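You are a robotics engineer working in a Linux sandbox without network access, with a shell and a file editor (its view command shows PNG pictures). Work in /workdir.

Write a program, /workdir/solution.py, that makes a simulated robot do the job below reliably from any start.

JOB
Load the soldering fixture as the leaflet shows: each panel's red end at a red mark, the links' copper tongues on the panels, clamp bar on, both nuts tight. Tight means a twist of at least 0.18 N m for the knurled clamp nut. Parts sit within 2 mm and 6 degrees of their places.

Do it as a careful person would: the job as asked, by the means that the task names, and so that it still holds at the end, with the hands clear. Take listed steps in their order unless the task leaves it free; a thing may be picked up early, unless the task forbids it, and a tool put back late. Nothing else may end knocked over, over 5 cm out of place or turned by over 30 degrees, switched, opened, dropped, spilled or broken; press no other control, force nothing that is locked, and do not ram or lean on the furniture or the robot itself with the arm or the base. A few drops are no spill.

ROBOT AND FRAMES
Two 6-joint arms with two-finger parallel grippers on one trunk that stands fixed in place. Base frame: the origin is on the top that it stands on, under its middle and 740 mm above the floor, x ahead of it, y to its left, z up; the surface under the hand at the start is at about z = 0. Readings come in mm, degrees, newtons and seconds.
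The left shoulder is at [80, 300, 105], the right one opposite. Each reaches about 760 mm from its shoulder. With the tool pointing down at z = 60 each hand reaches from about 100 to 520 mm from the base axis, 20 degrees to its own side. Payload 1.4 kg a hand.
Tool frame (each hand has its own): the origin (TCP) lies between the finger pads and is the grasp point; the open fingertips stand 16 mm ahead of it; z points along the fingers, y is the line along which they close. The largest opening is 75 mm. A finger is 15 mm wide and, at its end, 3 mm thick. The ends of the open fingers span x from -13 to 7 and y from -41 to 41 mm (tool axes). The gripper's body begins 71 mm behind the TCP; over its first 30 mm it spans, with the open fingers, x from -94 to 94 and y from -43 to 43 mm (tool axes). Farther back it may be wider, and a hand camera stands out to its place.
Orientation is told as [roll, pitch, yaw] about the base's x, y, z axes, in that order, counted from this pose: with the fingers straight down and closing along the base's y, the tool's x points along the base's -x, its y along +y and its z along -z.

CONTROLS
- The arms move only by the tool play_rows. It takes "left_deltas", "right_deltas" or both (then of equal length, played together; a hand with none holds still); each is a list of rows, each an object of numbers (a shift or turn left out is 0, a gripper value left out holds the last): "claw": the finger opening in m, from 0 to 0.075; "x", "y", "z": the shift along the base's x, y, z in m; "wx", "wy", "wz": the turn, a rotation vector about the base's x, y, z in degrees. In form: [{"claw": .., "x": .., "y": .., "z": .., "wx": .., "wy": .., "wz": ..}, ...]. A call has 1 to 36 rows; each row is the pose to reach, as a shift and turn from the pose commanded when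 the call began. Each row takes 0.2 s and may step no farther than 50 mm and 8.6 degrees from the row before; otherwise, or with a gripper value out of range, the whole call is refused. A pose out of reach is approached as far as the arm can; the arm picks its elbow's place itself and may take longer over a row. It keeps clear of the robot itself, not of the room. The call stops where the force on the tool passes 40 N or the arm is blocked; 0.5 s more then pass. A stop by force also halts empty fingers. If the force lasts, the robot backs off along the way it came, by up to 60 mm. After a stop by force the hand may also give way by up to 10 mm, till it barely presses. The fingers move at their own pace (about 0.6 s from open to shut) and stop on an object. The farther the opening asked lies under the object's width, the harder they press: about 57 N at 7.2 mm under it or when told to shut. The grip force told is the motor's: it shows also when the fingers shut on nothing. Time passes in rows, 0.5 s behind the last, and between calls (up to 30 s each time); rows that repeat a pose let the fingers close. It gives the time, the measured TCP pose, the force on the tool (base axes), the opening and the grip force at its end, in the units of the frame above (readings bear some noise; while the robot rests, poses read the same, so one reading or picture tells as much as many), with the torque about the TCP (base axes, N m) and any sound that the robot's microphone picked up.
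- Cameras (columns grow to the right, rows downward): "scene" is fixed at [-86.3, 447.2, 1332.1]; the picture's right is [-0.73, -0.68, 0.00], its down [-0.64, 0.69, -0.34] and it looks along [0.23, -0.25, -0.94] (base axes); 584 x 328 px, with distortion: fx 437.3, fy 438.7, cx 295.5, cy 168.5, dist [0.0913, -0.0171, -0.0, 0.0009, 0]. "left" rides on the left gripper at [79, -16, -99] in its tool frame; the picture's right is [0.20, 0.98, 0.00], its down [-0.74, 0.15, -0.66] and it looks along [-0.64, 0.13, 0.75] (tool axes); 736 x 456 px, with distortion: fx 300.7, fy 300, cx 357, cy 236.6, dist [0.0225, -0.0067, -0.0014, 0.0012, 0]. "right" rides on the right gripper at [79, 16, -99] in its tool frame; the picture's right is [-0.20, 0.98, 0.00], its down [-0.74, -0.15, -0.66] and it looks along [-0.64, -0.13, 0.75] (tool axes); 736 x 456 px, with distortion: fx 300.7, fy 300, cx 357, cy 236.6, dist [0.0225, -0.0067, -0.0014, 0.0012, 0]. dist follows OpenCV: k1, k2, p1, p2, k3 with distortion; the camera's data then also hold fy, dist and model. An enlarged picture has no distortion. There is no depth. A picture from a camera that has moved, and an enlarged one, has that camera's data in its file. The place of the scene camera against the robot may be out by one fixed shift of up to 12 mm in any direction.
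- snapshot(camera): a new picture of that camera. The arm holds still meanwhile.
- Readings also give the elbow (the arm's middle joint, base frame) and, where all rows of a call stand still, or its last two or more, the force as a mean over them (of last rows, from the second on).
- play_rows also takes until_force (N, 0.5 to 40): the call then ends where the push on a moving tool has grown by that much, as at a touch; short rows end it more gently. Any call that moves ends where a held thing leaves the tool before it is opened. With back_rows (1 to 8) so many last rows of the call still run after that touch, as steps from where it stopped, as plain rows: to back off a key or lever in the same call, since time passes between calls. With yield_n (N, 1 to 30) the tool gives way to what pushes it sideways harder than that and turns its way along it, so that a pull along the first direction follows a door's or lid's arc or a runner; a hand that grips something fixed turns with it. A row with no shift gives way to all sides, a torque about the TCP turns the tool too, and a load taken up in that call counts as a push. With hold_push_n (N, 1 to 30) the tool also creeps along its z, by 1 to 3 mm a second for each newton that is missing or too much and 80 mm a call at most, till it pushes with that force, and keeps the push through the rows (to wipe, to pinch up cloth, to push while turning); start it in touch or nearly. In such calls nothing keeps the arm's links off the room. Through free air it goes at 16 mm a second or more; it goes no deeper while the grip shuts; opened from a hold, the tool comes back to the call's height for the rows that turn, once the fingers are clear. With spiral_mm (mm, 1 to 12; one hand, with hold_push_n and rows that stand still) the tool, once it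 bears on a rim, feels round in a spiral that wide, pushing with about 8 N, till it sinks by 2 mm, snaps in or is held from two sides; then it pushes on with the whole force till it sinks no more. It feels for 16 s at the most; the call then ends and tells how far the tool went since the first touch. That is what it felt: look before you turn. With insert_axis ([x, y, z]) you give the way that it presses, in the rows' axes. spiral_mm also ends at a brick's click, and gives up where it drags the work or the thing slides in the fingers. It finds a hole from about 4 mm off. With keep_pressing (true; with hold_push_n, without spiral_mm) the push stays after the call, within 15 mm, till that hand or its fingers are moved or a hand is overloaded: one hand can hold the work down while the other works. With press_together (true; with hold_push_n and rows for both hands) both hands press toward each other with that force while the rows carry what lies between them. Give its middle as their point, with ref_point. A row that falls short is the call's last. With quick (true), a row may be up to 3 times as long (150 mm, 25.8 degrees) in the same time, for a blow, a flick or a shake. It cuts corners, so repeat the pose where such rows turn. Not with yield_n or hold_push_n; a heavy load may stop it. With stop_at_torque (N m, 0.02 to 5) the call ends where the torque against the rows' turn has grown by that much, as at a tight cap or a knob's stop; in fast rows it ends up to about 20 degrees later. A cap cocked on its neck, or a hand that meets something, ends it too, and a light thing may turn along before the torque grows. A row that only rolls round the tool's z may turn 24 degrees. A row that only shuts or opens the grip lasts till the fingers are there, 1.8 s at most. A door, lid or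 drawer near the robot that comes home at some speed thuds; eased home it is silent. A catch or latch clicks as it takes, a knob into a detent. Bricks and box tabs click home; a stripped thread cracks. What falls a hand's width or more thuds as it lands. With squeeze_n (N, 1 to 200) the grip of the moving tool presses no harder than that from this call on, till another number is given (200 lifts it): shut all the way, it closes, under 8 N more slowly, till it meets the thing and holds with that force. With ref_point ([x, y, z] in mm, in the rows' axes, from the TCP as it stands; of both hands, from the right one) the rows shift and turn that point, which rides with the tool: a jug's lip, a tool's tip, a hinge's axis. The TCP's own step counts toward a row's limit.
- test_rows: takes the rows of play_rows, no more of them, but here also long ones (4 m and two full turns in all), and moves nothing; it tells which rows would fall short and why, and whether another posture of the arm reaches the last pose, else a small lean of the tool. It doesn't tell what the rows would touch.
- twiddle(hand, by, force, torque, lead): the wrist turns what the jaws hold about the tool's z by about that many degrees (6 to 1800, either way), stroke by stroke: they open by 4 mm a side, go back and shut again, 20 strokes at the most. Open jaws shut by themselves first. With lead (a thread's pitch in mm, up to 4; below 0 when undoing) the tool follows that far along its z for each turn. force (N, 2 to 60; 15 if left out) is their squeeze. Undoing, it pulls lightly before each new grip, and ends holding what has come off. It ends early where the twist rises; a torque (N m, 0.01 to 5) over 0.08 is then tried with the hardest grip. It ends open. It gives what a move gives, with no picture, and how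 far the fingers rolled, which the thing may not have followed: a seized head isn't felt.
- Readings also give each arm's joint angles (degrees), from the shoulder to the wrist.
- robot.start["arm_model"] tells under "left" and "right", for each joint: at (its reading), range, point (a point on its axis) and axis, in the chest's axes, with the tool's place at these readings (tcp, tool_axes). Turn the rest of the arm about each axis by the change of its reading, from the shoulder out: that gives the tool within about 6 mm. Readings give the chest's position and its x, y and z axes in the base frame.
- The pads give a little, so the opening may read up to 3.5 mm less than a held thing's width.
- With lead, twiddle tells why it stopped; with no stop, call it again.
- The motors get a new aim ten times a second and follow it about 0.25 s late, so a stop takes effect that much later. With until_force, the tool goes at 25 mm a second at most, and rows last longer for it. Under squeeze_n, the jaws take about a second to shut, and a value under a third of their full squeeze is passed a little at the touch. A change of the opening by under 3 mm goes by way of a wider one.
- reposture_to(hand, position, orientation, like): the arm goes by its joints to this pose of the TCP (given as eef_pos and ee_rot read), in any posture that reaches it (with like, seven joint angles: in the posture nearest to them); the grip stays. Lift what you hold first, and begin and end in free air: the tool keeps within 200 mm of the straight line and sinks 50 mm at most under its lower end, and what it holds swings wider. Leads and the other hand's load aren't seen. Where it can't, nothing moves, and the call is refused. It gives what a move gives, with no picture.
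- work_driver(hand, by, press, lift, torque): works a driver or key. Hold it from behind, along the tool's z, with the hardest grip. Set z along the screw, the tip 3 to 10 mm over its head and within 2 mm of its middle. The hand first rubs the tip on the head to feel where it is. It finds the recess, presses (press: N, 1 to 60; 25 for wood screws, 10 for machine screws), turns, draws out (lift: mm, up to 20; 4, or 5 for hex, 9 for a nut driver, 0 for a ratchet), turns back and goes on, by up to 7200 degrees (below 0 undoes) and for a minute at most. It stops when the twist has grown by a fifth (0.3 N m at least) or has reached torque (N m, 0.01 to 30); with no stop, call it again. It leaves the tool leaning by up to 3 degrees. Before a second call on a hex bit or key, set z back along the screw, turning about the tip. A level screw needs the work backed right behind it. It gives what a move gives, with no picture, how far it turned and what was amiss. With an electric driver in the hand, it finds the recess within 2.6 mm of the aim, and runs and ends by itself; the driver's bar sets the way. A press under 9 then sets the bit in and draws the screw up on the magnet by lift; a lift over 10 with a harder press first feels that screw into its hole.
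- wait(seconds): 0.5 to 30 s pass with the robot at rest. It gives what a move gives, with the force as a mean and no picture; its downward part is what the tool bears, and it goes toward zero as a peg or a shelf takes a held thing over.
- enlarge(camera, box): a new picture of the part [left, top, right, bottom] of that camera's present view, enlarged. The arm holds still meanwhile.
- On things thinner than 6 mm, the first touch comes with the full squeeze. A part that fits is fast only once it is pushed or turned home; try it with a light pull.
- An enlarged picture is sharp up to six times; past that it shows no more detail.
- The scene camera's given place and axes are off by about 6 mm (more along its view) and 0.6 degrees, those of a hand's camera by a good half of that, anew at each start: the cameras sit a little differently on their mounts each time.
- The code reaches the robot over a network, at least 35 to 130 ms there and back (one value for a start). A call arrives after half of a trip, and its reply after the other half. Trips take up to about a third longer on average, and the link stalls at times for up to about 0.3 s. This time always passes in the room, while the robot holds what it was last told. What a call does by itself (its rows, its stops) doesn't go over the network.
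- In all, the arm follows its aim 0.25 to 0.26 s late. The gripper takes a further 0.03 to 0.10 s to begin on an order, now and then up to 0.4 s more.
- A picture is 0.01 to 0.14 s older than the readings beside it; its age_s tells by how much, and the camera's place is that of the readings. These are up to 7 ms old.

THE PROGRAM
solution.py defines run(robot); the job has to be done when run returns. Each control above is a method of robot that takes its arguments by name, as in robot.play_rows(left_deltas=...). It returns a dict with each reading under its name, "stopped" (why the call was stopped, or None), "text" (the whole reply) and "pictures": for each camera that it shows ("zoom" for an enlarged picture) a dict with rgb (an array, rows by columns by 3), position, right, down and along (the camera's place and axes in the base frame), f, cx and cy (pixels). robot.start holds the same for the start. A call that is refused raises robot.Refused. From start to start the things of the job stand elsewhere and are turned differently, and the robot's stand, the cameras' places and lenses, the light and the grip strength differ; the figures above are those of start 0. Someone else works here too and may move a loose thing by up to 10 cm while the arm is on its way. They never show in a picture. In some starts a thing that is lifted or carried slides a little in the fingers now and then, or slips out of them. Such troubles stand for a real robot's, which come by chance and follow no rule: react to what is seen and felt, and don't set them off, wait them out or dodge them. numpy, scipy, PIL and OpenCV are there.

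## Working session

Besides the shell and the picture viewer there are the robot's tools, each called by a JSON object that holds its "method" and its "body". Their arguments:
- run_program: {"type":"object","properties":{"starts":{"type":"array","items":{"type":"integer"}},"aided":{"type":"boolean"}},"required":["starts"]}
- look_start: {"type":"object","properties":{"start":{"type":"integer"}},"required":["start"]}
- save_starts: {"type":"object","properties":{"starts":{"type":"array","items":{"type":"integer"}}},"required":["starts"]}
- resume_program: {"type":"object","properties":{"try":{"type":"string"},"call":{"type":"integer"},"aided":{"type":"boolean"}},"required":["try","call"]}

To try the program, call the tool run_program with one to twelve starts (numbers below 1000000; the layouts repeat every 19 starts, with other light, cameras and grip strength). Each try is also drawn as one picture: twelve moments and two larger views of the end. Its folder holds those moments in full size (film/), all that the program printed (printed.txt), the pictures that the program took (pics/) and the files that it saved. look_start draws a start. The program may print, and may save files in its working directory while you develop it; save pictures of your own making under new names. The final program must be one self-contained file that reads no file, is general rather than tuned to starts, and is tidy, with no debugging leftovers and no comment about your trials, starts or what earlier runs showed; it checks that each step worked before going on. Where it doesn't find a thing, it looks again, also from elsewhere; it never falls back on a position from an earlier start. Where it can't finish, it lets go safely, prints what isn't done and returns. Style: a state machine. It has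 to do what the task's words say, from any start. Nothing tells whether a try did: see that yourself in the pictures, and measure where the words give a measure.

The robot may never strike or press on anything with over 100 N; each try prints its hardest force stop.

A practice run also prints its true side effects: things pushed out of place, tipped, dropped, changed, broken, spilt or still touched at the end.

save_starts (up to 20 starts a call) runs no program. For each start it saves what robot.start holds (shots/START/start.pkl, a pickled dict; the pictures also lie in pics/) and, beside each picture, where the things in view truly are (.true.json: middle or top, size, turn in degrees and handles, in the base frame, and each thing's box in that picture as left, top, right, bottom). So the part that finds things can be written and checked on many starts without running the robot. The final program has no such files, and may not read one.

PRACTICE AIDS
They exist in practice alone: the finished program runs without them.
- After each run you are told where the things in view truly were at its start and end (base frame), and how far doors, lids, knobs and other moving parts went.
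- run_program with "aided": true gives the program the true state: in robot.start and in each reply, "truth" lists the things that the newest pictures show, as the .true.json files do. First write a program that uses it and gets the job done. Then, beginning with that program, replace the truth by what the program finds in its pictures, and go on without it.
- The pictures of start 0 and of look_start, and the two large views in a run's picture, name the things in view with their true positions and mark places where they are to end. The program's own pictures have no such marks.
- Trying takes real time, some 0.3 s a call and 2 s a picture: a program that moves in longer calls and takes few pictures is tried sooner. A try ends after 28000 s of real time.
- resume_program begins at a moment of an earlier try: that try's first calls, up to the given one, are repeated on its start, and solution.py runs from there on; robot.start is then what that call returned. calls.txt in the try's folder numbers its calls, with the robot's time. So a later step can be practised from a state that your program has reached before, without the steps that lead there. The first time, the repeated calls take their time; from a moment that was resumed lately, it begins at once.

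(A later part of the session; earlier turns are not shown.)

```bash
cd /workdir && cat src/e_kin.py src/f_arm.py
```

```text
# ----------------------------------------------------------------------------------------------
# Kinematics, from the robot's own arm model.
# ----------------------------------------------------------------------------------------------

class Linkage:
    """An arm's six angles: swing, upper arm, elbow, wrist pitch, wrist side tilt, roll."""

    def __init__(self, model, chest):
        real = [i for i, axis in enumerate(model["axis"]) if any(axis)]
        axes, at, ranges = (np.array(model[key], float)[real] for key in ("axis", "at", "range"))
        points = np.array(model["point"])[real] + chest
        tool = shift(*np.add(model["tcp"], chest)) @ turn(*rotation_vector(np.array(model["tool_axes"]).T))
        wrist = points[5] + axes[5] * np.dot(points[4] - points[5], axes[5])
        self.base = np.array([*points[0, :2], points[1, 2]])
        self.offset, self.upper, self.fore, self.drop = np.linalg.norm(
            np.diff([self.base, *points[1:4], wrist], axis=0), axis=1)
        self.wrist = apply(inverse(tool), wrist)
        angles = self.angles(tool)
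        swung = turn(z=angles[0])[:3, :3]
        signs = np.sign(np.sum(axes * swung.T[[2, 1, 1, 1, 0, 2]], axis=1))
        self.limits = np.sort(angles[:, None] + signs[:, None] * (ranges - at[:, None]), axis=1)
        self.limits[2, 0] = 12.0

    def pose(self, angles):
        swing, upper, elbow, pitch, side, roll = angles
        return (shift(*self.base) @ turn(z=swing) @ shift(x=self.offset) @ turn(y=upper)
                @ shift(z=self.upper) @ turn(y=elbow) @ shift(z=self.fore) @ turn(y=pitch)
                @ shift(z=-self.drop) @ turn(x=side) @ turn(z=roll) @ TOOL_DOWN @ shift(*-self.wrist))

    def angles(self, pose):
        """The angles for a tool pose; out of reach, the elbow comes out straight."""
        x, y, z = apply(pose, self.wrist) - self.base
        swing = math.atan2(y, x)
        hand = turn(z=-math.degrees(swing)) @ pose @ TOOL_DOWN
        pitch, roll = math.atan2(hand[0, 2], hand[2, 2]), math.atan2(hand[1, 0], hand[1, 1])
        side = -math.atan2(hand[1, 2], math.hypot(hand[1, 0], hand[1, 1]))
        out = math.hypot(x, y) - self.offset + self.drop * math.sin(pitch)
        up = z + self.drop * math.cos(pitch)
        bend = (out ** 2 + up ** 2 - self.upper ** 2 - self.fore ** 2) / (2 * self.upper * self.fore)
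        elbow = math.acos(min(max(bend, -1.0), 1.0))
        upper = math.atan2(out, up) - math.atan2(self.fore * math.sin(elbow),
                                                 self.upper + self.fore * math.cos(elbow))
        return np.degrees([swing, upper, elbow, pitch - upper - elbow, side, roll])

    def margin(self, angles):
        """How many degrees the joint nearest to its end has left."""
        return float(min((angles - self.limits[:, 0]).min(), (self.limits[:, 1] - angles).min()))

    def path(self, start, end, shares):
        """Tool poses on the way between two, with the wrist swinging round the arm's base."""
        def polar(pose):
            angles, wrist = self.angles(pose), apply(pose, self.wrist) - self.base
            return np.array([angles[0], length(wrist[:2]), wrist[2], angles[1:4].sum(), *angles[4:]])

        return [shift(*self.base) @ turn(z=swing) @ shift(x=out, z=up) @ turn(y=pitch) @ turn(x=side)
                @ turn(z=roll) @ TOOL_DOWN @ shift(*-self.wrist)
                for swing, out, up, pitch, side, roll
                in polar(start) + np.outer(shares, polar(end) - polar(start))]


class Calibration:
    """The fixture's place and both arms' errors, fitted to the hands' sightings of the fixture.

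    An arm's values: six joint offsets, two sags, and a shift and a tilt of its foot.
    """

    ARM_DOUBT = (0.7, 0.6, 0.6, 2.5, 2.5, 3.5, 0.5, 0.3, 20, 20, 20, 0.3, 1.0)
    SIGHTING_DOUBT = np.array([1.0, 1.0, 1.0, 0.25, 0.25, 0.25])
    START_DOUBT = 1.8     # of the TCP's read place in the pose that the arm starts in
    SLOTS = {"left": slice(3, 16), "right": slice(16, 29)}

    def __init__(self):
        self.doubt = np.array((30, 30, 6) + 2 * self.ARM_DOUBT)
        self.prior, self.values = np.zeros((2, len(self.doubt)))
        self.clues, self.slopes, self.postures = [], [], []

    def begin(self, fixture, arms):
        self.prior[:3] = self.values[:3] = *fixture[:2, 3], yaw_of(fixture)
        for arm in arms:
            self.solve(functools.partial(self.start_misses, arm))

    def fixture(self, values=None):
        x, y, yaw = (self.values if values is None else values)[:3]
        return shift(x, y) @ turn(z=yaw)

    def foot(self, arm, values):
        return moved(np.eye(4), np.r_[values[self.SLOTS[arm.side]][8:], 0])

    def errors(self, arm, angles, values):
        """True minus read joint angles: a fixed part, and a sag that grows with the arm's reach."""
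        own = values[self.SLOTS[arm.side]]
        upper, fore = np.sin(np.radians([angles[1], angles[1] + angles[2]]))
        return own[:6] + [0, own[6] * (upper + fore - 1.2), own[7] * (fore - 0.9), 0, 0, 0]

    def true_pose(self, arm, read_pose, values=None):
        values, angles = self.values if values is None else values, arm.linkage.angles(read_pose)
        return self.foot(arm, values) @ arm.linkage.pose(angles + self.errors(arm, angles, values))

    def read_angles(self, arm, true_pose):
        angles = arm.linkage.angles(inverse(self.foot(arm, self.values)) @ true_pose)
        return angles - self.errors(arm, angles, self.values)

    def start_misses(self, arm, values):
        return difference(arm.start_pose, self.true_pose(arm, arm.start_pose, values))[:3] / self.START_DOUBT

    def sighting_misses(self, arm, read_pose, tool_on_fixture, values):
        seen = self.fixture(values) @ tool_on_fixture
        return difference(seen, self.true_pose(arm, read_pose, values)) / self.SIGHTING_DOUBT

    def add(self, arm, tool_on_fixture):
        angles = arm.linkage.angles(arm.read_pose)
        if not any(other is arm and np.abs(old - angles).max() < 8 for other, old in self.postures):
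            self.postures.append((arm, angles))
            self.solve(functools.partial(self.sighting_misses, arm, arm.read_pose, tool_on_fixture))
            trace("calib", arm.side, self.clues[-1](self.values), self.values[:3], self.values[self.SLOTS[arm.side]])

    def solve(self, clue):
        """Fits the values anew with one more clue: a function of them that should give zeros."""
        steps = np.eye(len(self.values)) / 10
        self.clues.append(clue)
        self.slopes.append(10 * np.transpose([clue(self.values + step) for step in steps] - clue(self.values)))
        jacobian = np.vstack(self.slopes + [np.diag(1 / self.doubt)])
        for _ in range(4):
            misses = [known(self.values) for known in self.clues] + [(self.values - self.prior) / self.doubt]
            self.values = self.values - np.linalg.lstsq(jacobian, np.concatenate(misses), rcond=None)[0]
# ----------------------------------------------------------------------------------------------
# One arm with its gripper and camera.
# ----------------------------------------------------------------------------------------------

FINGER_TIP = 16.0
FINGER_COLOUR = (0.985, 1.0, 0.945)     # red, green and blue in proportion, once a picture is balanced
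FULL_OPENING = 75.0
ROAMING_HEIGHT = 80.0     # of an empty hand's TCP
CLEAR_OF_TRUNK = 180.0    # the x beyond which a hand cannot meet the beam that carries the arms
LEAFLET_FOOT = 410.0      # the x beyond which the leaflet's board may stand
LEAFLET_SLOPE = 0.53      # at which that board leans back


class Setback(Exception):
    """A step did not work; the state machine lets go, looks again and retries."""


class Stopped(Setback):
    """A move ended early: the hand met something, or lost what it held."""


def overhang(pose):
    """How far the gripper's body reaches into the space where the leaflet may stand."""
    corners = apply(pose, box(-94, 94, -72, 72, -71, -101))
    return max(0.0, (corners[:, 0] - LEAFLET_SLOPE * corners[:, 2]).max() - LEAFLET_FOOT)


class Arm:
    def __init__(self, robot, side, readings, calibration):
        self.robot, self.side, self.readings, self.calibration = robot, side, readings, calibration
        self.linkage = Linkage(robot.start["arm_model"][side], robot.start["chest position"])
        self.outward = math.copysign(1, self.linkage.base[1])
        self.start_pose, self.failed_poses = self.read_pose, []
        self.lens, self.white_balance = View(robot.start["pictures"][side]), np.ones(3)
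        self.given_mount = self.mount = inverse(self.read_pose) @ self.lens.read_pose

    @property
    def read_pose(self):
        roll, pitch, yaw = self.readings[f"{self.side}_ee_rot"]
        return (shift(*self.readings[f"{self.side}_eef_pos"])
                @ turn(z=yaw) @ turn(y=pitch) @ turn(x=roll) @ TOOL_DOWN)

    @property
    def pose(self):
        """Where the tool truly is, as far as the calibration tells."""
        return self.calibration.true_pose(self, self.read_pose)

    @property
    def opening(self):
        return self.readings[f"{self.side}_grip_width"]

    @property
    def force(self):
        return np.array(self.readings[f"{self.side}_force"])

    @property
    def torque(self):
        return np.array(self.readings[f"{self.side}_wrist_torque"])

    @property
    def tip_torque(self):
        return self.torque - np.cross(self.pose[:3, 2] * FINGER_TIP / 1000, self.force)

    @property
    def twist(self):
        """The torque against a clockwise turn about the vertical, in N m."""
        return self.torque[2]

    def angles_for(self, pose):
        return self.calibration.read_angles(self, pose)

    def as_read(self, pose):
        return self.linkage.pose(self.angles_for(pose))

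    def margin(self, pose):
        return self.linkage.margin(self.angles_for(pose))

    def room(self, pose):
        """How many mm the camera and the wrist have to spare from the arms' bases and the camera pole."""
        base = self.linkage.base[:2]
        posts = np.array([base, base * (1, -1), (0, 0)])
        gaps = np.linalg.norm(self.extent(pose)[:, None] - posts, axis=2)
        return float((gaps - ((85, 110, 75), (128, 140, 95))).min())

    def can_reach(self, pose):
        return self.margin(pose) > 2 and self.room(pose) > 0

    def meets_body(self, pose, opening):
        """Close to the trunk, asks the robot itself whether the hand can get there with its fingers so far open."""
        if pose[0, 3] > CLEAR_OF_TRUNK and self.room(pose) > 30:
            return False
        start, end = self.read_pose, self.as_read(shift(z=-2) @ pose)
        way = self.way(start, at_height(end, ROAMING_HEIGHT), np.arange(1, 9) / 8) + [end]
        text = self.call("test_rows", **self.rows(steps_along(start, way), opening))["text"]
        return f"{len(way)} (row" in text and "other arm" not in text

    def way(self, start, end, shares):
        """Poses between two, bowed away from the arm's base and from the leaflet."""
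        least, most = min(self.room(start), self.room(end), 15), max(overhang(start), overhang(end))
        poses = [shift(*unit((place_of(pose) - self.linkage.base)[:2]) * 1.2 * max(0.0, least - self.room(pose))) @ pose
                 for pose in self.linkage.path(start, end, shares)]
        return [shift(x=min(0.0, most - overhang(pose))) @ pose for pose in poses]

    def extent(self, pose):
        """The camera and the wrist, seen from above."""
        return apply(pose, [place_of(self.given_mount), self.linkage.wrist])[:, :2]

    def call(self, control, **arguments):
        try:
            reply = getattr(self.robot, control)(**arguments)
        except self.robot.Refused as refusal:
            raise Setback(f"{control} was refused: {refusal}") from refusal
        self.readings.update(reply)
        return reply

    def rows(self, steps, opening=None):
        rows = [dict(zip(("x", "y", "z", "wx", "wy", "wz"), map(float, np.r_[step[:3] / 1000, step[3:]])))
                for step in np.array(steps, float)]
        if opening is not None:
            rows[0]["claw"] = opening / 1000
        return {f"{self.side}_deltas": rows}

    def play(self, steps, opening=None, **options):
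        reply = self.call("play_rows", **self.rows(steps, opening), **options)
        if reply["stopped"]:
            raise Stopped(f"the {self.side} arm was {reply['stopped']}")
        shortfall = re.search(r"short by ([\d.]+) mm and ([\d.]+) degrees", reply["text"])
        trace("reach", shortfall and [line for line in reply["text"].splitlines() if "out of reach" in line])
        if shortfall and max(float(shortfall[1]), float(shortfall[2])) > 8:
            raise Setback(f"the {self.side} hand cannot get there")

    def set_opening(self, opening, **options):
        self.play([np.zeros(6)], opening, **options)

    def move(self, goal, opening=None, pace=40.0):
        """Goes to a true pose, by at most pace mm a row."""
        start, end = self.read_pose, self.as_read(goal)
        rough = self.way(start, end, np.linspace(0, 1, 9))
        steps = np.array([difference(b, a) for a, b in zip(rough, rough[1:])]).reshape(-1, 2, 3)
        count = math.ceil(8 * (np.linalg.norm(steps, axis=2) / (pace, 7.5)).max() + 1e-6)
        sizes = np.ones(count) if count < 3 else np.r_[0.5, np.ones(count - 1), 0.5, 0.2]
        poses = self.way(start, end, np.cumsum(sizes) / sizes.sum())
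        while poses:
            batch, poses = poses[:22], poses[22:]
            self.play([difference(pose, start) for pose in batch], opening)
            start, opening = batch[-1], None

    def follow(self, poses, opening=None):
        """Goes through true poses, one a row."""
        if poses:
            self.play(steps_along(self.read_pose, map(self.as_read, poses)), opening, quick=True)

    @contextlib.contextmanager
    def pressing(self, push):
        """Gives a function that takes the hand to a pose while it pushes down with about that force."""
        aim, lead = self.pose, np.zeros(3)

        def aim_at(pose):
            nonlocal aim
            step, aim = difference(self.as_read(pose), self.as_read(aim)), pose
            self.play([step / 2, step], quick=True)

        def press_to(pose):
            behind = difference(aim, self.pose)[:2] - lead[:2]
            lead[:] = np.clip(lead + 0.6 * np.r_[behind, self.force[2] - push], (-12, -12, -40), (12, 12, 0))
            aim_at(shift(*lead) @ pose)

        try:
            yield press_to
        except Stopped:
            aim = self.pose
            raise
        finally:
            aim_at(self.pose)

    def swivel(self, axis, goal, opening):
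        """Goes to a pose by turning round a vertical axis, with the open fingers about a thing on it."""
        angle = (self.linkage.angles(goal) - self.linkage.angles(self.pose))[[0, 5]].sum()
        sizes = np.r_[0.5, np.ones(math.ceil(abs(angle) / 18)), 0.5, 0.2]
        turns_left = (np.cumsum(sizes) / sizes.sum() - 1) * angle
        self.follow([axis @ turn(z=left) @ inverse(axis) @ goal for left in turns_left], opening)
        self.settle(goal, 2.5)

    def touch_down(self, goal):
        """Lowers the hand, a little past the goal if need be, until something bears it."""
        height = math.inf
        with contextlib.suppress(Stopped):
            while goal[2, 3] - 6 < self.pose[2, 3] < height - 1.5:
                height = self.pose[2, 3]
                self.move(at_height(goal, height - 4), pace=2)

    def travel(self, goal, height, opening=None):
        """Rises to a height, crosses over at it on this side of the leaflet and comes down to the goal."""
        if length(difference(goal, self.pose)[:2]) > 12 or length(difference(goal, self.pose)[3:]) > 12:
            first, last = (at_height(pose, max(pose[2, 3], height)) for pose in (self.pose, goal))
            stages = [self.pose, first, shift(x=-overhang(first)) @ first, shift(x=-overhang(last)) @ last, last]
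            for before, stage in zip(stages, stages[1:]):
                if min(length(difference(stage, before)), length(difference(stage, goal))) > 5:
                    self.move(stage)
        self.move(goal, opening)

    def lookout(self, swing, radius=270.0, roll=-90.0):
        """A high pose to look from; swing and roll count away from the other arm."""
        return (shift(*self.linkage.base[:2]) @ turn(z=swing * self.outward) @ shift(radius, 0, 135)
                @ turn(z=roll * self.outward) @ TOOL_DOWN)

    def park(self):
        if length(difference(self.lookout(45), self.pose)) > 25:
            self.travel(self.lookout(45), ROAMING_HEIGHT)

    def settle(self, goal, tolerance):
        """Corrects what friction leaves over, until the readings say that the goal is reached."""
        for _ in range(3):
            error = difference(goal, self.pose)
            if max(length(error[:2]), abs(error[2]) / 1.5, length(error[3:]) / 1.5) < tolerance:
                return
            self.move(goal, pace=15)

    def look(self, at=None, zoom=1.6):
        """A view from the hand's camera: all of it, or enlarged round a point of the base frame."""
        camera = self.pose @ self.mount
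        if at is None:
            picture = self.call("snapshot", camera=self.side)["pictures"][self.side]
        else:
            area = self.lens.area(apply(inverse(camera), at), zoom)
            picture = self.call("enlarge", camera=self.side, box=area)["pictures"]["zoom"]
        view = View(picture, self.white_balance)
        view.pose = camera
        view.fingers = [(finger_shape(round(self.opening) + 0.01), inverse(self.mount))]
        return view

    def fit_camera(self, view):
        """Finds how the camera sits on the gripper, and its colour cast, from the open fingers."""
        fingers = finger_shape(FULL_OPENING)
        fit = Fit(view, fingers, inverse(self.given_mount), (4, 4, 4, 0.2, 0.2, 0.2),
                  reaches=(36, 20, 12, 8, 4, 3), spacing=4)
        if fit.share < 0.8:
            return False
        self.mount = inverse(fit.pose)
        pixels = np.moveaxis(np.mgrid[0:view.size[0]:4, 0:view.size[1]:4], 0, -1)
        material = fingers.cast(fit.pose, view.rays(pixels.reshape(-1, 2)))[1].reshape(pixels.shape[:2])
        on_fingers = cv2.erode((material == FINGER).astype(np.uint8), np.ones((5, 5), np.uint8)) > 0
        cast = view.colours(pixels)[on_fingers, :3].mean(axis=0) / self.white_balance / FINGER_COLOUR
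        self.white_balance = cast[1] / cast
        return True
```

```bash
cd /workdir && cat src/h_plan.py
```

```text
# ----------------------------------------------------------------------------------------------
# Planning: where to look from, which hand takes which part how, and where it puts it down.
# ----------------------------------------------------------------------------------------------

CARRY_HEIGHT = STUD_TOP + 11       # of a carried part's underside
STEEPEST_LEAN = 22.0               # of a hand that goes along with a part which lies aslant
TURNING_LEAN = 37.0                # either way, of a hand that stands a fallen part up
STROKE_STEP, STROKE_ROWS = 12, 14  # of the hand as it turns a nut
ROCKING_ANGLE = 24                 # of a link that is jammed on the tray's rim
TRAY_FLOOR = 4.0
RELAY_COST = 30.0
IMPOSSIBLE = 1e4


@dataclasses.dataclass(eq=False)
class Plan:
    arm: Arm
    part: Part
    grasp: np.ndarray    # the tool's pose in the part's frame
    goal: np.ndarray     # the part's pose at the end, in the base frame
    direct: bool         # whether the goal is the part's place, rather than a spot on the table
    cost: float


def in_sight(arm, pose, points):
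    """How large these points' surroundings would show in the hand's camera; 0 where hidden."""
    seen = apply(inverse(pose @ arm.mount), points)
    hidden = np.isfinite(finger_shape(FULL_OPENING).cast(inverse(arm.mount), seen)[0])
    return (arm.lens.inside(arm.lens.project(seen), 35) & ~hidden) * 300 / np.linalg.norm(seen, axis=1)


def lookout_settings(arm):
    settings = itertools.product(range(-75, 91, 15), (200, 260, 320), range(-90, 91, 45))
    return [np.array(setting) for setting in settings
            if arm.margin(arm.lookout(*setting)) > 3 and arm.room(arm.lookout(*setting)) > 30]


def lookouts(arm, points, avoid=None):
    """Poses with a good view of the points, the best first, each unlike the ones before it.

    avoid: the other arm, if it is not parked.
    """
    def apart(pose):
        return np.linalg.norm(arm.extent(pose)[:, None] - avoid.extent(avoid.pose), axis=2).min() > 170

    settings = [setting for setting in lookout_settings(arm) if avoid is None or apart(arm.lookout(*setting))]
    settings.sort(key=lambda setting: -in_sight(arm, arm.lookout(*setting), points).sum())
    while settings:
        best = settings[0]
        yield arm.lookout(*best)
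        settings = [setting for setting in settings if length((setting - best) / (30, 100, 70)) > 1]


def search_round(arms, arm, middle, reach):
    """(arm, pose) after (arm, pose) that together cover the table, beginning round a point of it."""
    cells = TABLE_CELLS[6:46:3, ::3].reshape(-1, 3)
    interest = 1 / (1 + (np.linalg.norm(cells - middle, axis=1) / reach) ** 4)
    options = [(other, other.lookout(*setting)) for other in arms for setting in lookout_settings(other)]
    cover = np.array([np.clip(3 * in_sight(*option, cells) - 2, 0, 0.85) for option in options])
    while True:
        best = np.argmax(cover @ interest * [1.0 if other is arm else 0.6 for other, _ in options])
        yield options[best]
        arm, interest, cover[best] = options[best][0], interest * (1 - cover[best]), 0


def strain(arm, part_pose, grasp):
    """How awkward it is to hold a part so and to lift it: 0 if easy, IMPOSSIBLE if it can't be done."""
    tool = part_pose @ grasp
    lifted = shift(z=max(CARRY_HEIGHT - part_pose[2, 3], ROAMING_HEIGHT - tool[2, 3])) @ tool
    margin, room = min(arm.margin(tool) - 2, arm.margin(lifted)), arm.room(tool)
    if margin < 1 or room < 0:
        return IMPOSSIBLE
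    failures = sum(length(difference(tool, pose)) < 12 for pose in arm.failed_poses)
    cramp = max(0.0, 30 - room, CLEAR_OF_TRUNK - tool[0, 3])
    return max(0.0, 8 - margin) + cramp / 6 + overhang(tool) / 3 + 15 * failures


def lies_flat(kind, pose):
    """Whether this is a panel with no room under its edges, so that the fingertips have to touch the table."""
    return kind is PANELS and pose[2, 3] < 8


def grasps(kind, pose):
    """The ways to hold a part that lies so, as (grasp, cost). A leaning hand reaches farther."""
    tip = 0.0 if lies_flat(kind, pose) else kind.tip_height
    yaws = range(0, 360, 15) if kind is NUTS else (0, 180)
    leans = (0,) if lies_flat(kind, pose) else kind.leans
    rightings = (max(0.0, tilt_of(pose) - STEEPEST_LEAN), tilt_of(pose)) if tilt_of(pose) > 10 else (0.0,)
    for righting, yaw, lean, aside in itertools.product(rightings, yaws, leans, kind.asides):
        tips = shift(aside, 0, tip + abs(lean) / 12) @ turn(*righting * unit(np.cross(UP, pose[2, :3]))) @ turn(z=yaw)
        grasp = tips @ shift(-max(lean, 0) / 4.5) @ turn(y=lean) @ shift(x=-1.5, z=FINGER_TIP) @ TOOL_DOWN
        skew = max(abs((pose @ grasp)[2, 1]), abs(grasp[2, 1]))
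        yield grasp, (abs(lean) + righting) / 2 + abs(aside) / 2.5 + 250 * max(0.0, skew - 0.12)


def crowding(bench, part, tool):
    """The cost of what stands where the open fingers come down to take a part."""
    sweep = np.linspace(part.kind.width / 2 + 2, part.kind.opening / 2 + 4, 4)
    points = apply(tool, [(x, side * y, z) for side in (-1, 1) for y in sweep
                          for x, z in ((6, 16), (0, 16), (-6, 16), (6, 6), (-14, 6), (-24, -4))])
    return 3 * max(0.0, 4 - bench.clearance(points, but=part)) ** 1.5


def ways_to_take(bench, arms, part):
    """(arm, grasp, cost) for each way to pick a part up. The first arm is the one at work."""
    for (grasp, cost), arm in itertools.product(grasps(part.kind, part.pose), arms):
        cost += strain(arm, part.pose, grasp) + (0 if arm is arms[0] else 2)
        if cost < IMPOSSIBLE and not arm.meets_body(part.pose @ grasp, part.kind.opening):
            yield arm, grasp, cost + crowding(bench, part, part.pose @ grasp)


def direct_plans(bench, part, place, ways):
    goals = [bench.fixture @ place.pose @ turn(z=twin) for twin in place.kind.twins]
    if place.kind is BARS:
        goals = [place.home(bench.fixture, part.pose)]
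    if place.kind is NUTS:
        ways = [way for way in ways if tilt_of(way[1] @ TOOL_DOWN) < 5]
    for (arm, grasp, cost), goal in itertools.product(ways, goals):
        cost += strain(arm, goal, grasp) + length((place_of(goal) - arm.linkage.base)[:2]) / 200
        if place.kind is NUTS and cost < IMPOSSIBLE:
            cost += (abs(arm.angles_for(goal @ grasp)[5]) / 30 + length(place_of(goal) - arm.linkage.base) / 100
                     + min(strain(arm, goal @ turn(z=yaw), grasp) for yaw in (-85, 85)))
        if cost < IMPOSSIBLE:
            yield Plan(arm, part, grasp, goal, True, cost)


def cheapest(plans):
    return min(plans, key=lambda plan: plan.cost, default=None)


def relay_plan(bench, arms, part, place, ways):
    """A move to a free spot of the table from which one of the hands can bring the part home."""
    kind, home = part.kind, bench.fixture @ place.pose
    on_table = list(grasps(kind, np.eye(4)))[::6 * len(kind.leans) if kind is NUTS else 1]
    finishes = [cheapest(direct_plans(bench, part, place, [(arm, *grasp)])) for arm in arms for grasp in on_table]
    finishes = [finish for finish in finishes if finish]
    if kind is NUTS:
        easiest_of_arm = {way[0]: way for way in sorted(ways, key=lambda way: -way[2])}
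        ways = list(easiest_of_arm.values())
    yaws = [yaw_of(place.home(bench.fixture, part.pose))] if kind is BARS else range(0, 360, 30)

    def detour(spot):
        return (length(spot - place_of(part.pose)) + length(spot - place_of(home))) / 100

    best = None
    for spot in sorted(bench.free_spots(min(kind.radius, 36) + 12, but=part), key=detour):
        if best and best.cost < detour(spot) + 4:
            break
        for goal in (shift(*spot) @ turn(z=yaw) for yaw in yaws):
            first = cheapest(Plan(arm, part, grasp, goal, False, cost + strain(arm, goal, grasp))
                             for arm, grasp, cost in ways)
            if first and first.cost < IMPOSSIBLE and finishes and (kind is not BARS or bench.has_room(part, goal)):
                first.cost += detour(spot) + min(last.cost + strain(last.arm, goal, last.grasp) for last in finishes)
                if first.cost < (best.cost if best else IMPOSSIBLE):
                    best = best if first.arm.meets_body(goal @ first.grasp, kind.opening) else first
    return best


def tipping_frames(kind, pose):
    """Frames in a fallen part's middle, with z up and y an axis about which it turns back upright."""
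    axes = [np.cross(pose[:3, 2], UP)]
    if kind is LINKS:
        axes = [pose[:3, 0] * math.copysign(1, axes[0] @ pose[:3, 0])]
    elif tilt_of(pose) > 160:
        axes = [turn(z=yaw)[:3, 0] for yaw in range(0, 360, 45)]
    for axis in map(unit, axes):
        across = unit(np.cross(axis, UP))
        attitude = rotation_vector(np.column_stack([across, axis, np.cross(across, axis)]))
        yield shift(*apply(pose, kind.middle)) @ turn(*attitude)


def standing_plan(bench, arms, part):
    """A move that turns a fallen part toward upright; failing that, one to a spot where that can be done."""
    corners, lean = part.kind.shape.corners, min(tilt_of(part.pose) / 2, TURNING_LEAN)
    depth = np.clip(apply(part.pose, part.kind.middle)[2] - apply(part.pose, corners)[:, 2].min() - 4, 1.5, 5)
    spots = sorted((spot for spot in bench.free_spots(50, but=part) if spot[0] > CLEAR_OF_TRUNK + 20),
                   key=lambda spot: length(spot - place_of(part.pose)))
    turnings = (False,) if bench.on_fixture(part.pose) else (True, False)

    def is_easy(arm, pose, grasp):
        return strain(arm, pose, grasp) < 8 and bench.clearance(apply(pose @ grasp, HAND_OUTLINE), part) > 2

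    for turning, arm, frame, flip in itertools.product(turnings, arms, tipping_frames(part.kind, part.pose), (0, 180)):
        lying = inverse(frame) @ part.pose
        leaning, upright = (inverse(lying) @ turn(y=-angle) @ turn(z=flip) @ shift(z=FINGER_TIP - depth) @ TOOL_DOWN
                            for angle in (lean, 0))
        grasp, lying = (leaning, turn(y=2 * lean) @ lying) if turning else (upright, lying)
        if is_easy(arm, part.pose, grasp) if turning else strain(arm, part.pose, grasp) < IMPOSSIBLE:
            for spot, yaw in itertools.product(spots, range(0, 360, 30)):
                goal = shift(*spot - UP * apply(lying, corners)[:, 2].min()) @ turn(z=yaw) @ lying
                if is_easy(arm, goal, leaning) and is_easy(arm, goal, grasp):
                    return Plan(arm, part, grasp, goal, False, RELAY_COST)
    return None


def plan_for(bench, arms, part, place, takers):
    """The move that brings a part to a place, or else nearer to it, in one of the takers' hands."""
    if part.kind.has_fallen(part.pose):
        return standing_plan(bench, takers, part)
    ways = list(ways_to_take(bench, takers, part))
    plan = cheapest(direct_plans(bench, part, place, ways))
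    if plan and plan.cost < RELAY_COST + min(cost for _, _, cost in ways):
        return plan
    return relay_plan(bench, arms, part, place, ways) or plan


def choose_plan(bench, arms, place):
    """The next move for a place, sharing the parts out so that few need a second grip."""
    parts, costs = bench.loose(place.kind), []
    for part in parts:
        ways = [] if part.kind.has_fallen(part.pose) else list(ways_to_take(bench, arms, part))
        costs.append([min([plan.cost for plan in direct_plans(bench, part, other, ways)] + [RELAY_COST])
                      for other in bench.open_places(place.kind)])
    chosen = linear_sum_assignment(np.transpose(costs))[1][0]
    order = sorted(range(len(parts)),
                   key=lambda i: (not bench.on_fixture(parts[i].pose), parts[i].jammed, i != chosen, costs[i][0]))
    return next(filter(None, (plan_for(bench, arms, parts[i], place, arms) for i in order)), None)


def shove_plan(bench, arms, bar):
    """Draws the bar aside by an end that stands free; failing that, pushes it along until one does."""
    def crowding_at(tool):
        return crowding(bench, bar, bar.pose @ tool)

    plans = []
    for (middle, cost), end in itertools.product(grasps(BARS, bar.pose), (-1, 1)):
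        grasp = shift(end * (BARS.radius - 13)) @ middle
        push = next((mm for mm in range(0, 120, 5) if crowding_at(shift(end * mm) @ grasp) < 3), IMPOSSIBLE)
        way = min((shift(y=-25), shift(y=25)), key=lambda way: crowding_at(way @ middle))
        if push:
            ahead = apply(bar.pose, [(end * (BARS.radius + push + mm), 0, 0) for mm in (0, 10, 20)])
            cost += 40 + push + 30 * np.sum(~bench.is_bare(ahead))
            grasp, way = shift(-end * (BARS.radius + 20)) @ middle, shift(end * (push + 22))
        plans += [Plan(arm, bar, grasp, bar.pose @ way, False,
                       cost + strain(arm, bar.pose, grasp) + strain(arm, bar.pose @ way, grasp)) for arm in arms]
    return cheapest(plan for plan in plans if plan.cost < IMPOSSIBLE)


def rocking_ways(arm, link):
    """For each side to which it can be done: the poses of a hand that levers a link over one fingertip."""
    options, fingertips = [], {side: shift(y=-side * (LINKS.width / 2 + 2)) for side in (1, -1)}
    for lean, yaw in itertools.product((0, 8, 16), (0, 180)):
        grasp = turn(z=yaw) @ shift(-lean / 5, 0, lean / 12) @ turn(y=lean) @ shift(z=FINGER_TIP) @ TOOL_DOWN
        ways = [[level(link, TRAY_FLOOR + 2) @ fingertip @ turn(x=side * angle) @ inverse(fingertip) @ grasp
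                 for angle in range(0, ROCKING_ANGLE + 1, 4)] for side, fingertip in fingertips.items()]
        options.append([way for way in ways if all(map(arm.can_reach, way))])
    return max(options, key=len)


def stroke_start(arm, nut):
    """The grip on a nut from which the hand can turn it clockwise the farthest."""
    def grip(yaw):
        return nut @ turn(z=yaw) @ shift(z=NUTS.tip_height + FINGER_TIP) @ TOOL_DOWN

    yaws = range(0, 360, STROKE_STEP)
    reachable = {yaw for yaw in yaws if arm.can_reach(grip(yaw))}

    def merit(yaw):
        stroke = [(yaw - STROKE_STEP * row) % 360 for row in range(STROKE_ROWS + 2)]
        rows = len(list(itertools.takewhile(reachable.__contains__, stroke)))
        return rows, -abs(arm.angles_for(grip(stroke[len(stroke) // 2]))[5])

    return grip(max(yaws, key=merit))
```

```bash
cd /workdir && sed -n 1,330p src/i_job.py
```

```text
# ----------------------------------------------------------------------------------------------
# The job, as a state machine. Each state is a method that returns the next state.
# ----------------------------------------------------------------------------------------------

MOST_SETBACKS = 10       # for one place
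NEAR_SEAT = 1.0          # a nut that seems to be this far over its seat may already bear on the bar
TIGHT_READING = 0.33     # N m: the twist asked for, the wrist's own friction and a margin
ROCKING_PUSH = 18.0      # N: keeps the tray down while a jammed link is rocked
ROCKING_TORQUE = 1.1     # N m: keeps the levering fingertip under the force that is allowed


class State(enum.Enum):
    FIT_CAMERAS = enum.auto()
    FIND_FIXTURE = enum.auto()
    CALIBRATE_ARMS = enum.auto()
    SURVEY = enum.auto()
    CHOOSE = enum.auto()
    SEARCH = enum.auto()
    APPROACH = enum.auto()
    SHOVE = enum.auto()
    STAND_UP = enum.auto()
    LOOSEN = enum.auto()
    GRASP = enum.auto()
    CARRY = enum.auto()
    SET_DOWN = enum.auto()
    SEAT = enum.auto()
    TIGHTEN = enum.auto()
    VERIFY = enum.auto()
    INSPECT = enum.auto()
    RECOVER = enum.auto()
    FINISH = enum.auto()
    DONE = enum.auto()


class Job:
    def __init__(self, robot):
        self.bench = Bench()
        readings = dict(robot.start)
        self.arms = [Arm(robot, side, readings, self.bench.calibration) for side in ("left", "right")]
        self.place, self.plan = self.bench.places[0], None
        self.held = None     # the pose of the part in the hand, in the tool's frame
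        self.state, self.failed_state = State.FIT_CAMERAS, None
        self.last_seen = None     # where a part was when it went missing

    def run(self):
        while self.state is not State.DONE:
            trace("STATE", self, self.state)
            try:
                self.state = getattr(self, self.state.name.lower())()
            except Setback as setback:
                print(f"Setback with the {self.place.name}: {setback}.")
                self.place.setbacks += 1
                if self.state is not State.RECOVER:
                    self.failed_state = self.state
                self.state = State.RECOVER if self.place.setbacks <= MOST_SETBACKS + 2 else State.FINISH

    @property
    def arm(self):
        """The arm at work."""
        return self.arms[0]

    @property
    def kind(self):
        return self.place.kind

    def use(self, arm):
        """Makes this the arm at work, with the other one out of its way."""
        if arm is not self.arm:
            self.arms.reverse()
        self.arms[1].park()

    def look_from(self, arm, pose):
        self.use(arm)
        arm.travel(pose, ROAMING_HEIGHT, FULL_OPENING)
        return arm.look()

    # Getting to know the robot and the bench.

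    def fit_cameras(self):
        for arm in self.arms:
            for swing, roll in ((25, -90), (50, -45), (75, -90), (40, 0), (0, -90)):
                arm.travel(arm.lookout(swing, roll=roll), ROAMING_HEIGHT, FULL_OPENING)
                if arm.fit_camera(arm.look()):
                    break
            trace("mount", arm.side, swing, difference(arm.mount, arm.given_mount))
        return State.FIND_FIXTURE

    def find_fixture(self):
        for radius, swing, arm in itertools.product((240, 310), (-10, -40, 20, -60, 45), self.arms):
            view = self.look_from(arm, arm.lookout(swing, radius))
            fit = find_fixture(view, angle_doubt=4.0)
            trace("find", view, fit)
            if fit:
                self.bench.calibration.begin(fit.world, self.arms)
                return State.CALIBRATE_ARMS
        print("The fixture was not found.")
        return State.FINISH

    def calibrate_arms(self):
        points = apply(self.bench.fixture, list(itertools.product((-55, 0, 55), range(-170, 171, 34), [PLATE_TOP])))
        for arm in list(self.arms):
            sightings = 0
            for pose in itertools.islice(lookouts(arm, points), 7):
                view = self.look_from(arm, pose)
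                fit = find_fixture(view, 2.0 if sightings else 4.0, near=self.bench.fixture)
                trace("calibrate", view, fit)
                if fit:
                    self.bench.calibration.add(arm, inverse(arm.mount @ fit.pose))
                    view.pose = arm.pose @ arm.mount
                    self.bench.scan(view)
                    sightings += 1
                if sightings == 3:
                    break
        return State.SURVEY

    def look_for(self, kinds, middle, reach, looks):
        for arm, pose in itertools.islice(search_round(self.arms, self.arm, middle, reach), looks):
            if not any(self.bench.lacks(kind) for kind in kinds):
                break
            self.bench.scan(self.look_from(arm, pose))

    def survey(self):
        self.look_for(KINDS, place_of(self.bench.fixture), reach=450, looks=12)
        return State.CHOOSE

    # Fetching a part.

    def choose(self):
        self.place = next((place for place in self.bench.places if not place.filled), self.place)
        if self.place.filled or self.place.setbacks > MOST_SETBACKS:
            return State.FINISH
        if self.place.screwing_arm:
            return State.TIGHTEN
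        if self.bench.lacks(self.kind) and self.last_seen is not None or not self.bench.loose(self.kind):
            return State.SEARCH
        self.plan = choose_plan(self.bench, self.arms, self.place)
        trace("plan", self.place.name, self.plan)
        if not self.plan:
            self.bench.parts = [part for part in self.bench.parts if part.kind is not self.kind]
            self.place.setbacks += 2
            raise Setback(f"no {self.kind.name} is within reach")
        return State.APPROACH

    def search(self):
        middle, reach = (place_of(self.bench.fixture), 450) if self.last_seen is None else (self.last_seen, 110)
        self.look_for([self.kind], middle, reach, looks=14)
        self.last_seen = None
        if not self.bench.loose(self.kind):
            print(f"A {self.kind.name} was not found.")
            self.place.setbacks += 4
        return State.CHOOSE

    def lose_part(self, near):
        self.arm.failed_poses.append(self.plan.part.pose @ self.plan.grasp)
        self.bench.forget(self.plan.part)
        self.last_seen, self.plan = near * (1, 1, 0), None

    def approach(self):
        self.use(self.plan.arm)
        part, before = self.plan.part, place_of(self.plan.part.pose)
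        part.merit = 0.0
        view = self.look_from(self.arm, at_height(part.pose @ self.plan.grasp, ROAMING_HEIGHT))
        gaps = {seen: length(place_of(seen.pose) - before) for seen in self.bench.scan(view) if seen.kind is self.kind}
        if min(gaps.values(), default=math.inf) > (150 if self.kind is BARS else 45):
            self.lose_part(before)
            raise Setback("the part is not where it was")
        part = min(gaps, key=gaps.get)
        self.arm.set_opening(self.kind.opening)
        plan = plan_for(self.bench, self.arms, part, self.place, takers=[self.arm])
        trace("approach", place_of(part.pose) - before, plan)
        if not plan:
            raise Setback("the part lies otherwise than it seemed to")
        self.plan = plan
        if self.kind.has_fallen(part.pose):
            return State.STAND_UP
        if self.kind is NUTS and self.place.offset(self.bench.fixture, part.pose) < 10:
            # It may be on the thread already. Only if turning it leads nowhere is it lifted off.
            self.place.turned_as_found = not self.place.turned_as_found
            if self.place.turned_as_found:
                self.leave_on_stud()
                return State.TIGHTEN
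        if self.kind is BARS and part.pose[2, 3] < 9 and crowding(self.bench, part, part.pose @ plan.grasp) > 20:
            return State.SHOVE
        return State.LOOSEN if part.jammed else State.GRASP

    def shove(self):
        """The bar lies so close to something that no finger fits between: moves it on the table."""
        bar = self.plan.part
        plan = shove_plan(self.bench, self.arms, bar)
        trace("shove", plan, plan and plan.grasp)
        if not plan:
            raise Setback("there is no room for the fingers beside the bar")
        arm, way, self.plan, bar.merit = plan.arm, inverse(bar.pose) @ plan.goal, plan, 0.0
        opening = BARS.opening if abs(plan.grasp[0, 3]) < BARS.radius else 0
        self.bench.scan(self.look_from(arm, at_height(bar.pose @ plan.grasp, ROAMING_HEIGHT)))
        arm.move(shift(z=BARS.height + 5) @ bar.pose @ plan.grasp, opening)
        arm.settle(level(bar.pose, 0) @ plan.grasp, 1.5)
        arm.set_opening(0, squeeze_n=BARS.squeeze)
        bar.pose = level(bar.pose, 0) @ way
        arm.settle(bar.pose @ plan.grasp, 6)
        trace("shoved", difference(bar.pose @ plan.grasp, arm.pose), arm.force, arm.opening)
        arm.set_opening(opening)
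        arm.move(shift(z=BARS.height + 10) @ arm.pose)
        self.place.setbacks += 1
        return State.CHOOSE

    def straddle(self, opening):
        """Brings the fingers down on both sides of a fallen part, which may be almost as long as they are apart."""
        arm, part, grasp = self.arm, self.plan.part, self.plan.grasp
        arm.travel(shift(z=26) @ part.pose @ grasp, ROAMING_HEIGHT, opening)
        for attempt in range(12):
            self.see_under_hand(part, tilt_doubt=5)
            grip = part.pose @ grasp
            trace("straddle", apply(inverse(grip), place_of(arm.pose)))
            if abs(apply(inverse(grip), place_of(arm.pose))[1]) < 0.6 + 0.1 * attempt + (FULL_OPENING - opening) / 10:
                arm.settle(grip, 1.5)
                trace("  down", difference(arm.pose, grip), arm.force)
                if arm.pose[2, 3] < grip[2, 3] + 4:
                    return
            arm.move(shift(z=21) @ grip, pace=6)
        raise Setback("the fingers do not get round the fallen part")

    def stand_up(self):
        """Takes a fallen part at both ends of the axis that it has tipped about, and turns it back."""
        arm, plan = self.arm, self.plan
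        width = 2 * self.kind.shape.corners[:, 0].max()
        opening = min(width + 16, FULL_OPENING)
        self.straddle(opening)
        arm.set_opening(0, squeeze_n=self.kind.squeeze)
        trace("closed", arm.opening)
        if abs(arm.opening - width) > 4:
            raise Setback("the fingers did not close on the fallen part")
        arm.travel(shift(z=10) @ plan.goal @ plan.grasp, ROAMING_HEIGHT + 5)
        arm.touch_down(plan.goal @ plan.grasp)
        trace("stood", difference(arm.pose, plan.goal @ plan.grasp), arm.force)
        arm.set_opening(opening)
        arm.move(shift(z=30) @ arm.pose, pace=10)
        plan.part.pose, plan.part.merit, plan.part.rim = plan.goal, 0.0, ()
        self.place.setbacks += 0.5
        return State.CHOOSE

    def hover(self):
        """Goes to just over the part and finds it anew from there."""
        kind, part = self.kind, self.plan.part
        over = part.pose @ self.plan.grasp @ shift(z=kind.tip_height - kind.height - 7)
        self.arm.travel(over, ROAMING_HEIGHT, kind.opening)
        return self.see_under_hand(part, tilt_doubt=kind.doubt_of(part.pose)[3] / 2)

    def see_under_hand(self, part, tilt_doubt):
        view, kind = self.arm.look(place_of(part.pose)), part.kind
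        fit = locate(view, kind.shape, kind.either_way(part.pose), (4, 4, 3, tilt_doubt, tilt_doubt, 3), span=10)
        trace("pregrasp", view, fit, part.pose)
        if not good(fit, 0.6) or abs(difference(fit.world, part.pose)[5]) > 20:
            raise Setback("the part does not lie under the hand as it seemed to")
        if kind is BARS and length(difference(fit.world, part.pose) * (1, 1, 0, 0, 0, 2)) > 4:
            raise Setback("the bar has moved, and its ends are not seen from here")
        part.pose = fit.world
        return view

    def rock(self, way, wander):
        """Grips a link, levers it over a fingertip that rests on the tray, and back. Gives the torque that it took.

        wander: how it has moved with the tray so far; it is drawn back before the fingers open.
        """
        arm, torques = self.arm, []
        arm.settle(wander @ way[0], 2.0)
        with arm.pressing(ROCKING_PUSH) as press_to:
            press_to(wander @ way[0])
            arm.set_opening(0, squeeze_n=200)
            if not -4.5 < arm.opening - LINKS.width < 7:
                raise Setback("the fingers did not close on the link")
            for pose in way[1:]:
                press_to(pose)
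                torques.append(abs(arm.tip_torque @ pose[:3, 0]))
                if torques[-1] > ROCKING_TORQUE:
                    break
            trace("rocked", np.array(torques) * 10, arm.force, difference(pose, arm.pose)[:3])
            for pose in way[:len(torques):2][::-1]:
                press_to(pose)
            trace("  back", arm.tip_torque @ pose[:3, 0], arm.force, difference(pose, arm.pose)[:3])
        arm.settle(moved(arm.pose, difference(way[0], arm.pose) * (1, 1, 0, 0, 0, 1)), 2.0)
        arm.set_opening(LINKS.width + 12)
        return max(torques)

    def draw_outward(self, part):
        """Draws a jammed link, and the tray with it, just far enough from the arm's base to be rocked."""
        arm, grip = self.arm, part.pose @ self.plan.grasp
        outward = unit(arm.extent(grip)[0] - arm.linkage.base[:2])
        needed = next((mm for mm in range(0, 24, 2) if rocking_ways(arm, shift(*mm * outward) @ part.pose)), 24)
        part.pose = shift(*(needed + 6) * outward) @ part.pose
        arm.settle(grip, 1.5)
        arm.set_opening(0, squeeze_n=LINKS.squeeze)
        arm.settle(part.pose @ self.plan.grasp, 2.0)
        arm.set_opening(LINKS.opening)

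    def loosen(self):
        """A link that lies across the tray's rim may be jammed on it: rocks it until it gives easily."""
        arm, part, easy_strokes = self.arm, self.plan.part, 0
        self.hover()
        if not rocking_ways(arm, part.pose):
            self.draw_outward(part)
        origin = level(part.pose, 0)
        for way in itertools.islice(itertools.cycle(rocking_ways(arm, origin)), 40):
            torque = self.rock(way, level(part.pose, 0) @ inverse(origin))
            self.see_under_hand(part, tilt_doubt=8)
            easy_strokes = easy_strokes + 1 if torque < 0.4 * ROCKING_TORQUE else 0
            if easy_strokes == 2:
                arm.move(shift(z=LINKS.height + 7) @ arm.pose)
                return State.GRASP
        raise Setback("the link is jammed on the tray's rim")

    def grasp(self):
        arm, kind, part, grasp = self.arm, self.kind, self.plan.part, self.plan.grasp
        before = self.hover()
        goal = part.pose @ grasp
        if length(apply(inverse(goal), place_of(arm.pose))[:2]) > 3:
            arm.settle(goal @ shift(z=kind.tip_height - kind.height - 5), 2.0)
        arm.settle(goal, 1.2)
        if lies_flat(kind, part.pose):
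            arm.move(shift(z=-3) @ goal)
        trace("at grasp", difference(goal, arm.pose), arm.force)
        arm.set_opening(0, squeeze_n=kind.squeeze)
        trace("closed", arm.opening, difference(goal, arm.pose), arm.force, arm.readings[arm.side + "_finger_force"])
        self.held = inverse(grasp)
        if not self.holding():
            raise Setback("the fingers did not close on the part")
        if kind is LINKS:
            arm.move(goal @ shift(z=-17), pace=6)
            after = arm.look(place_of(part.pose))
            part.jammed = tray_follows(before, after, part.pose, arm.pose @ self.held, suspected=part.jammed)
```

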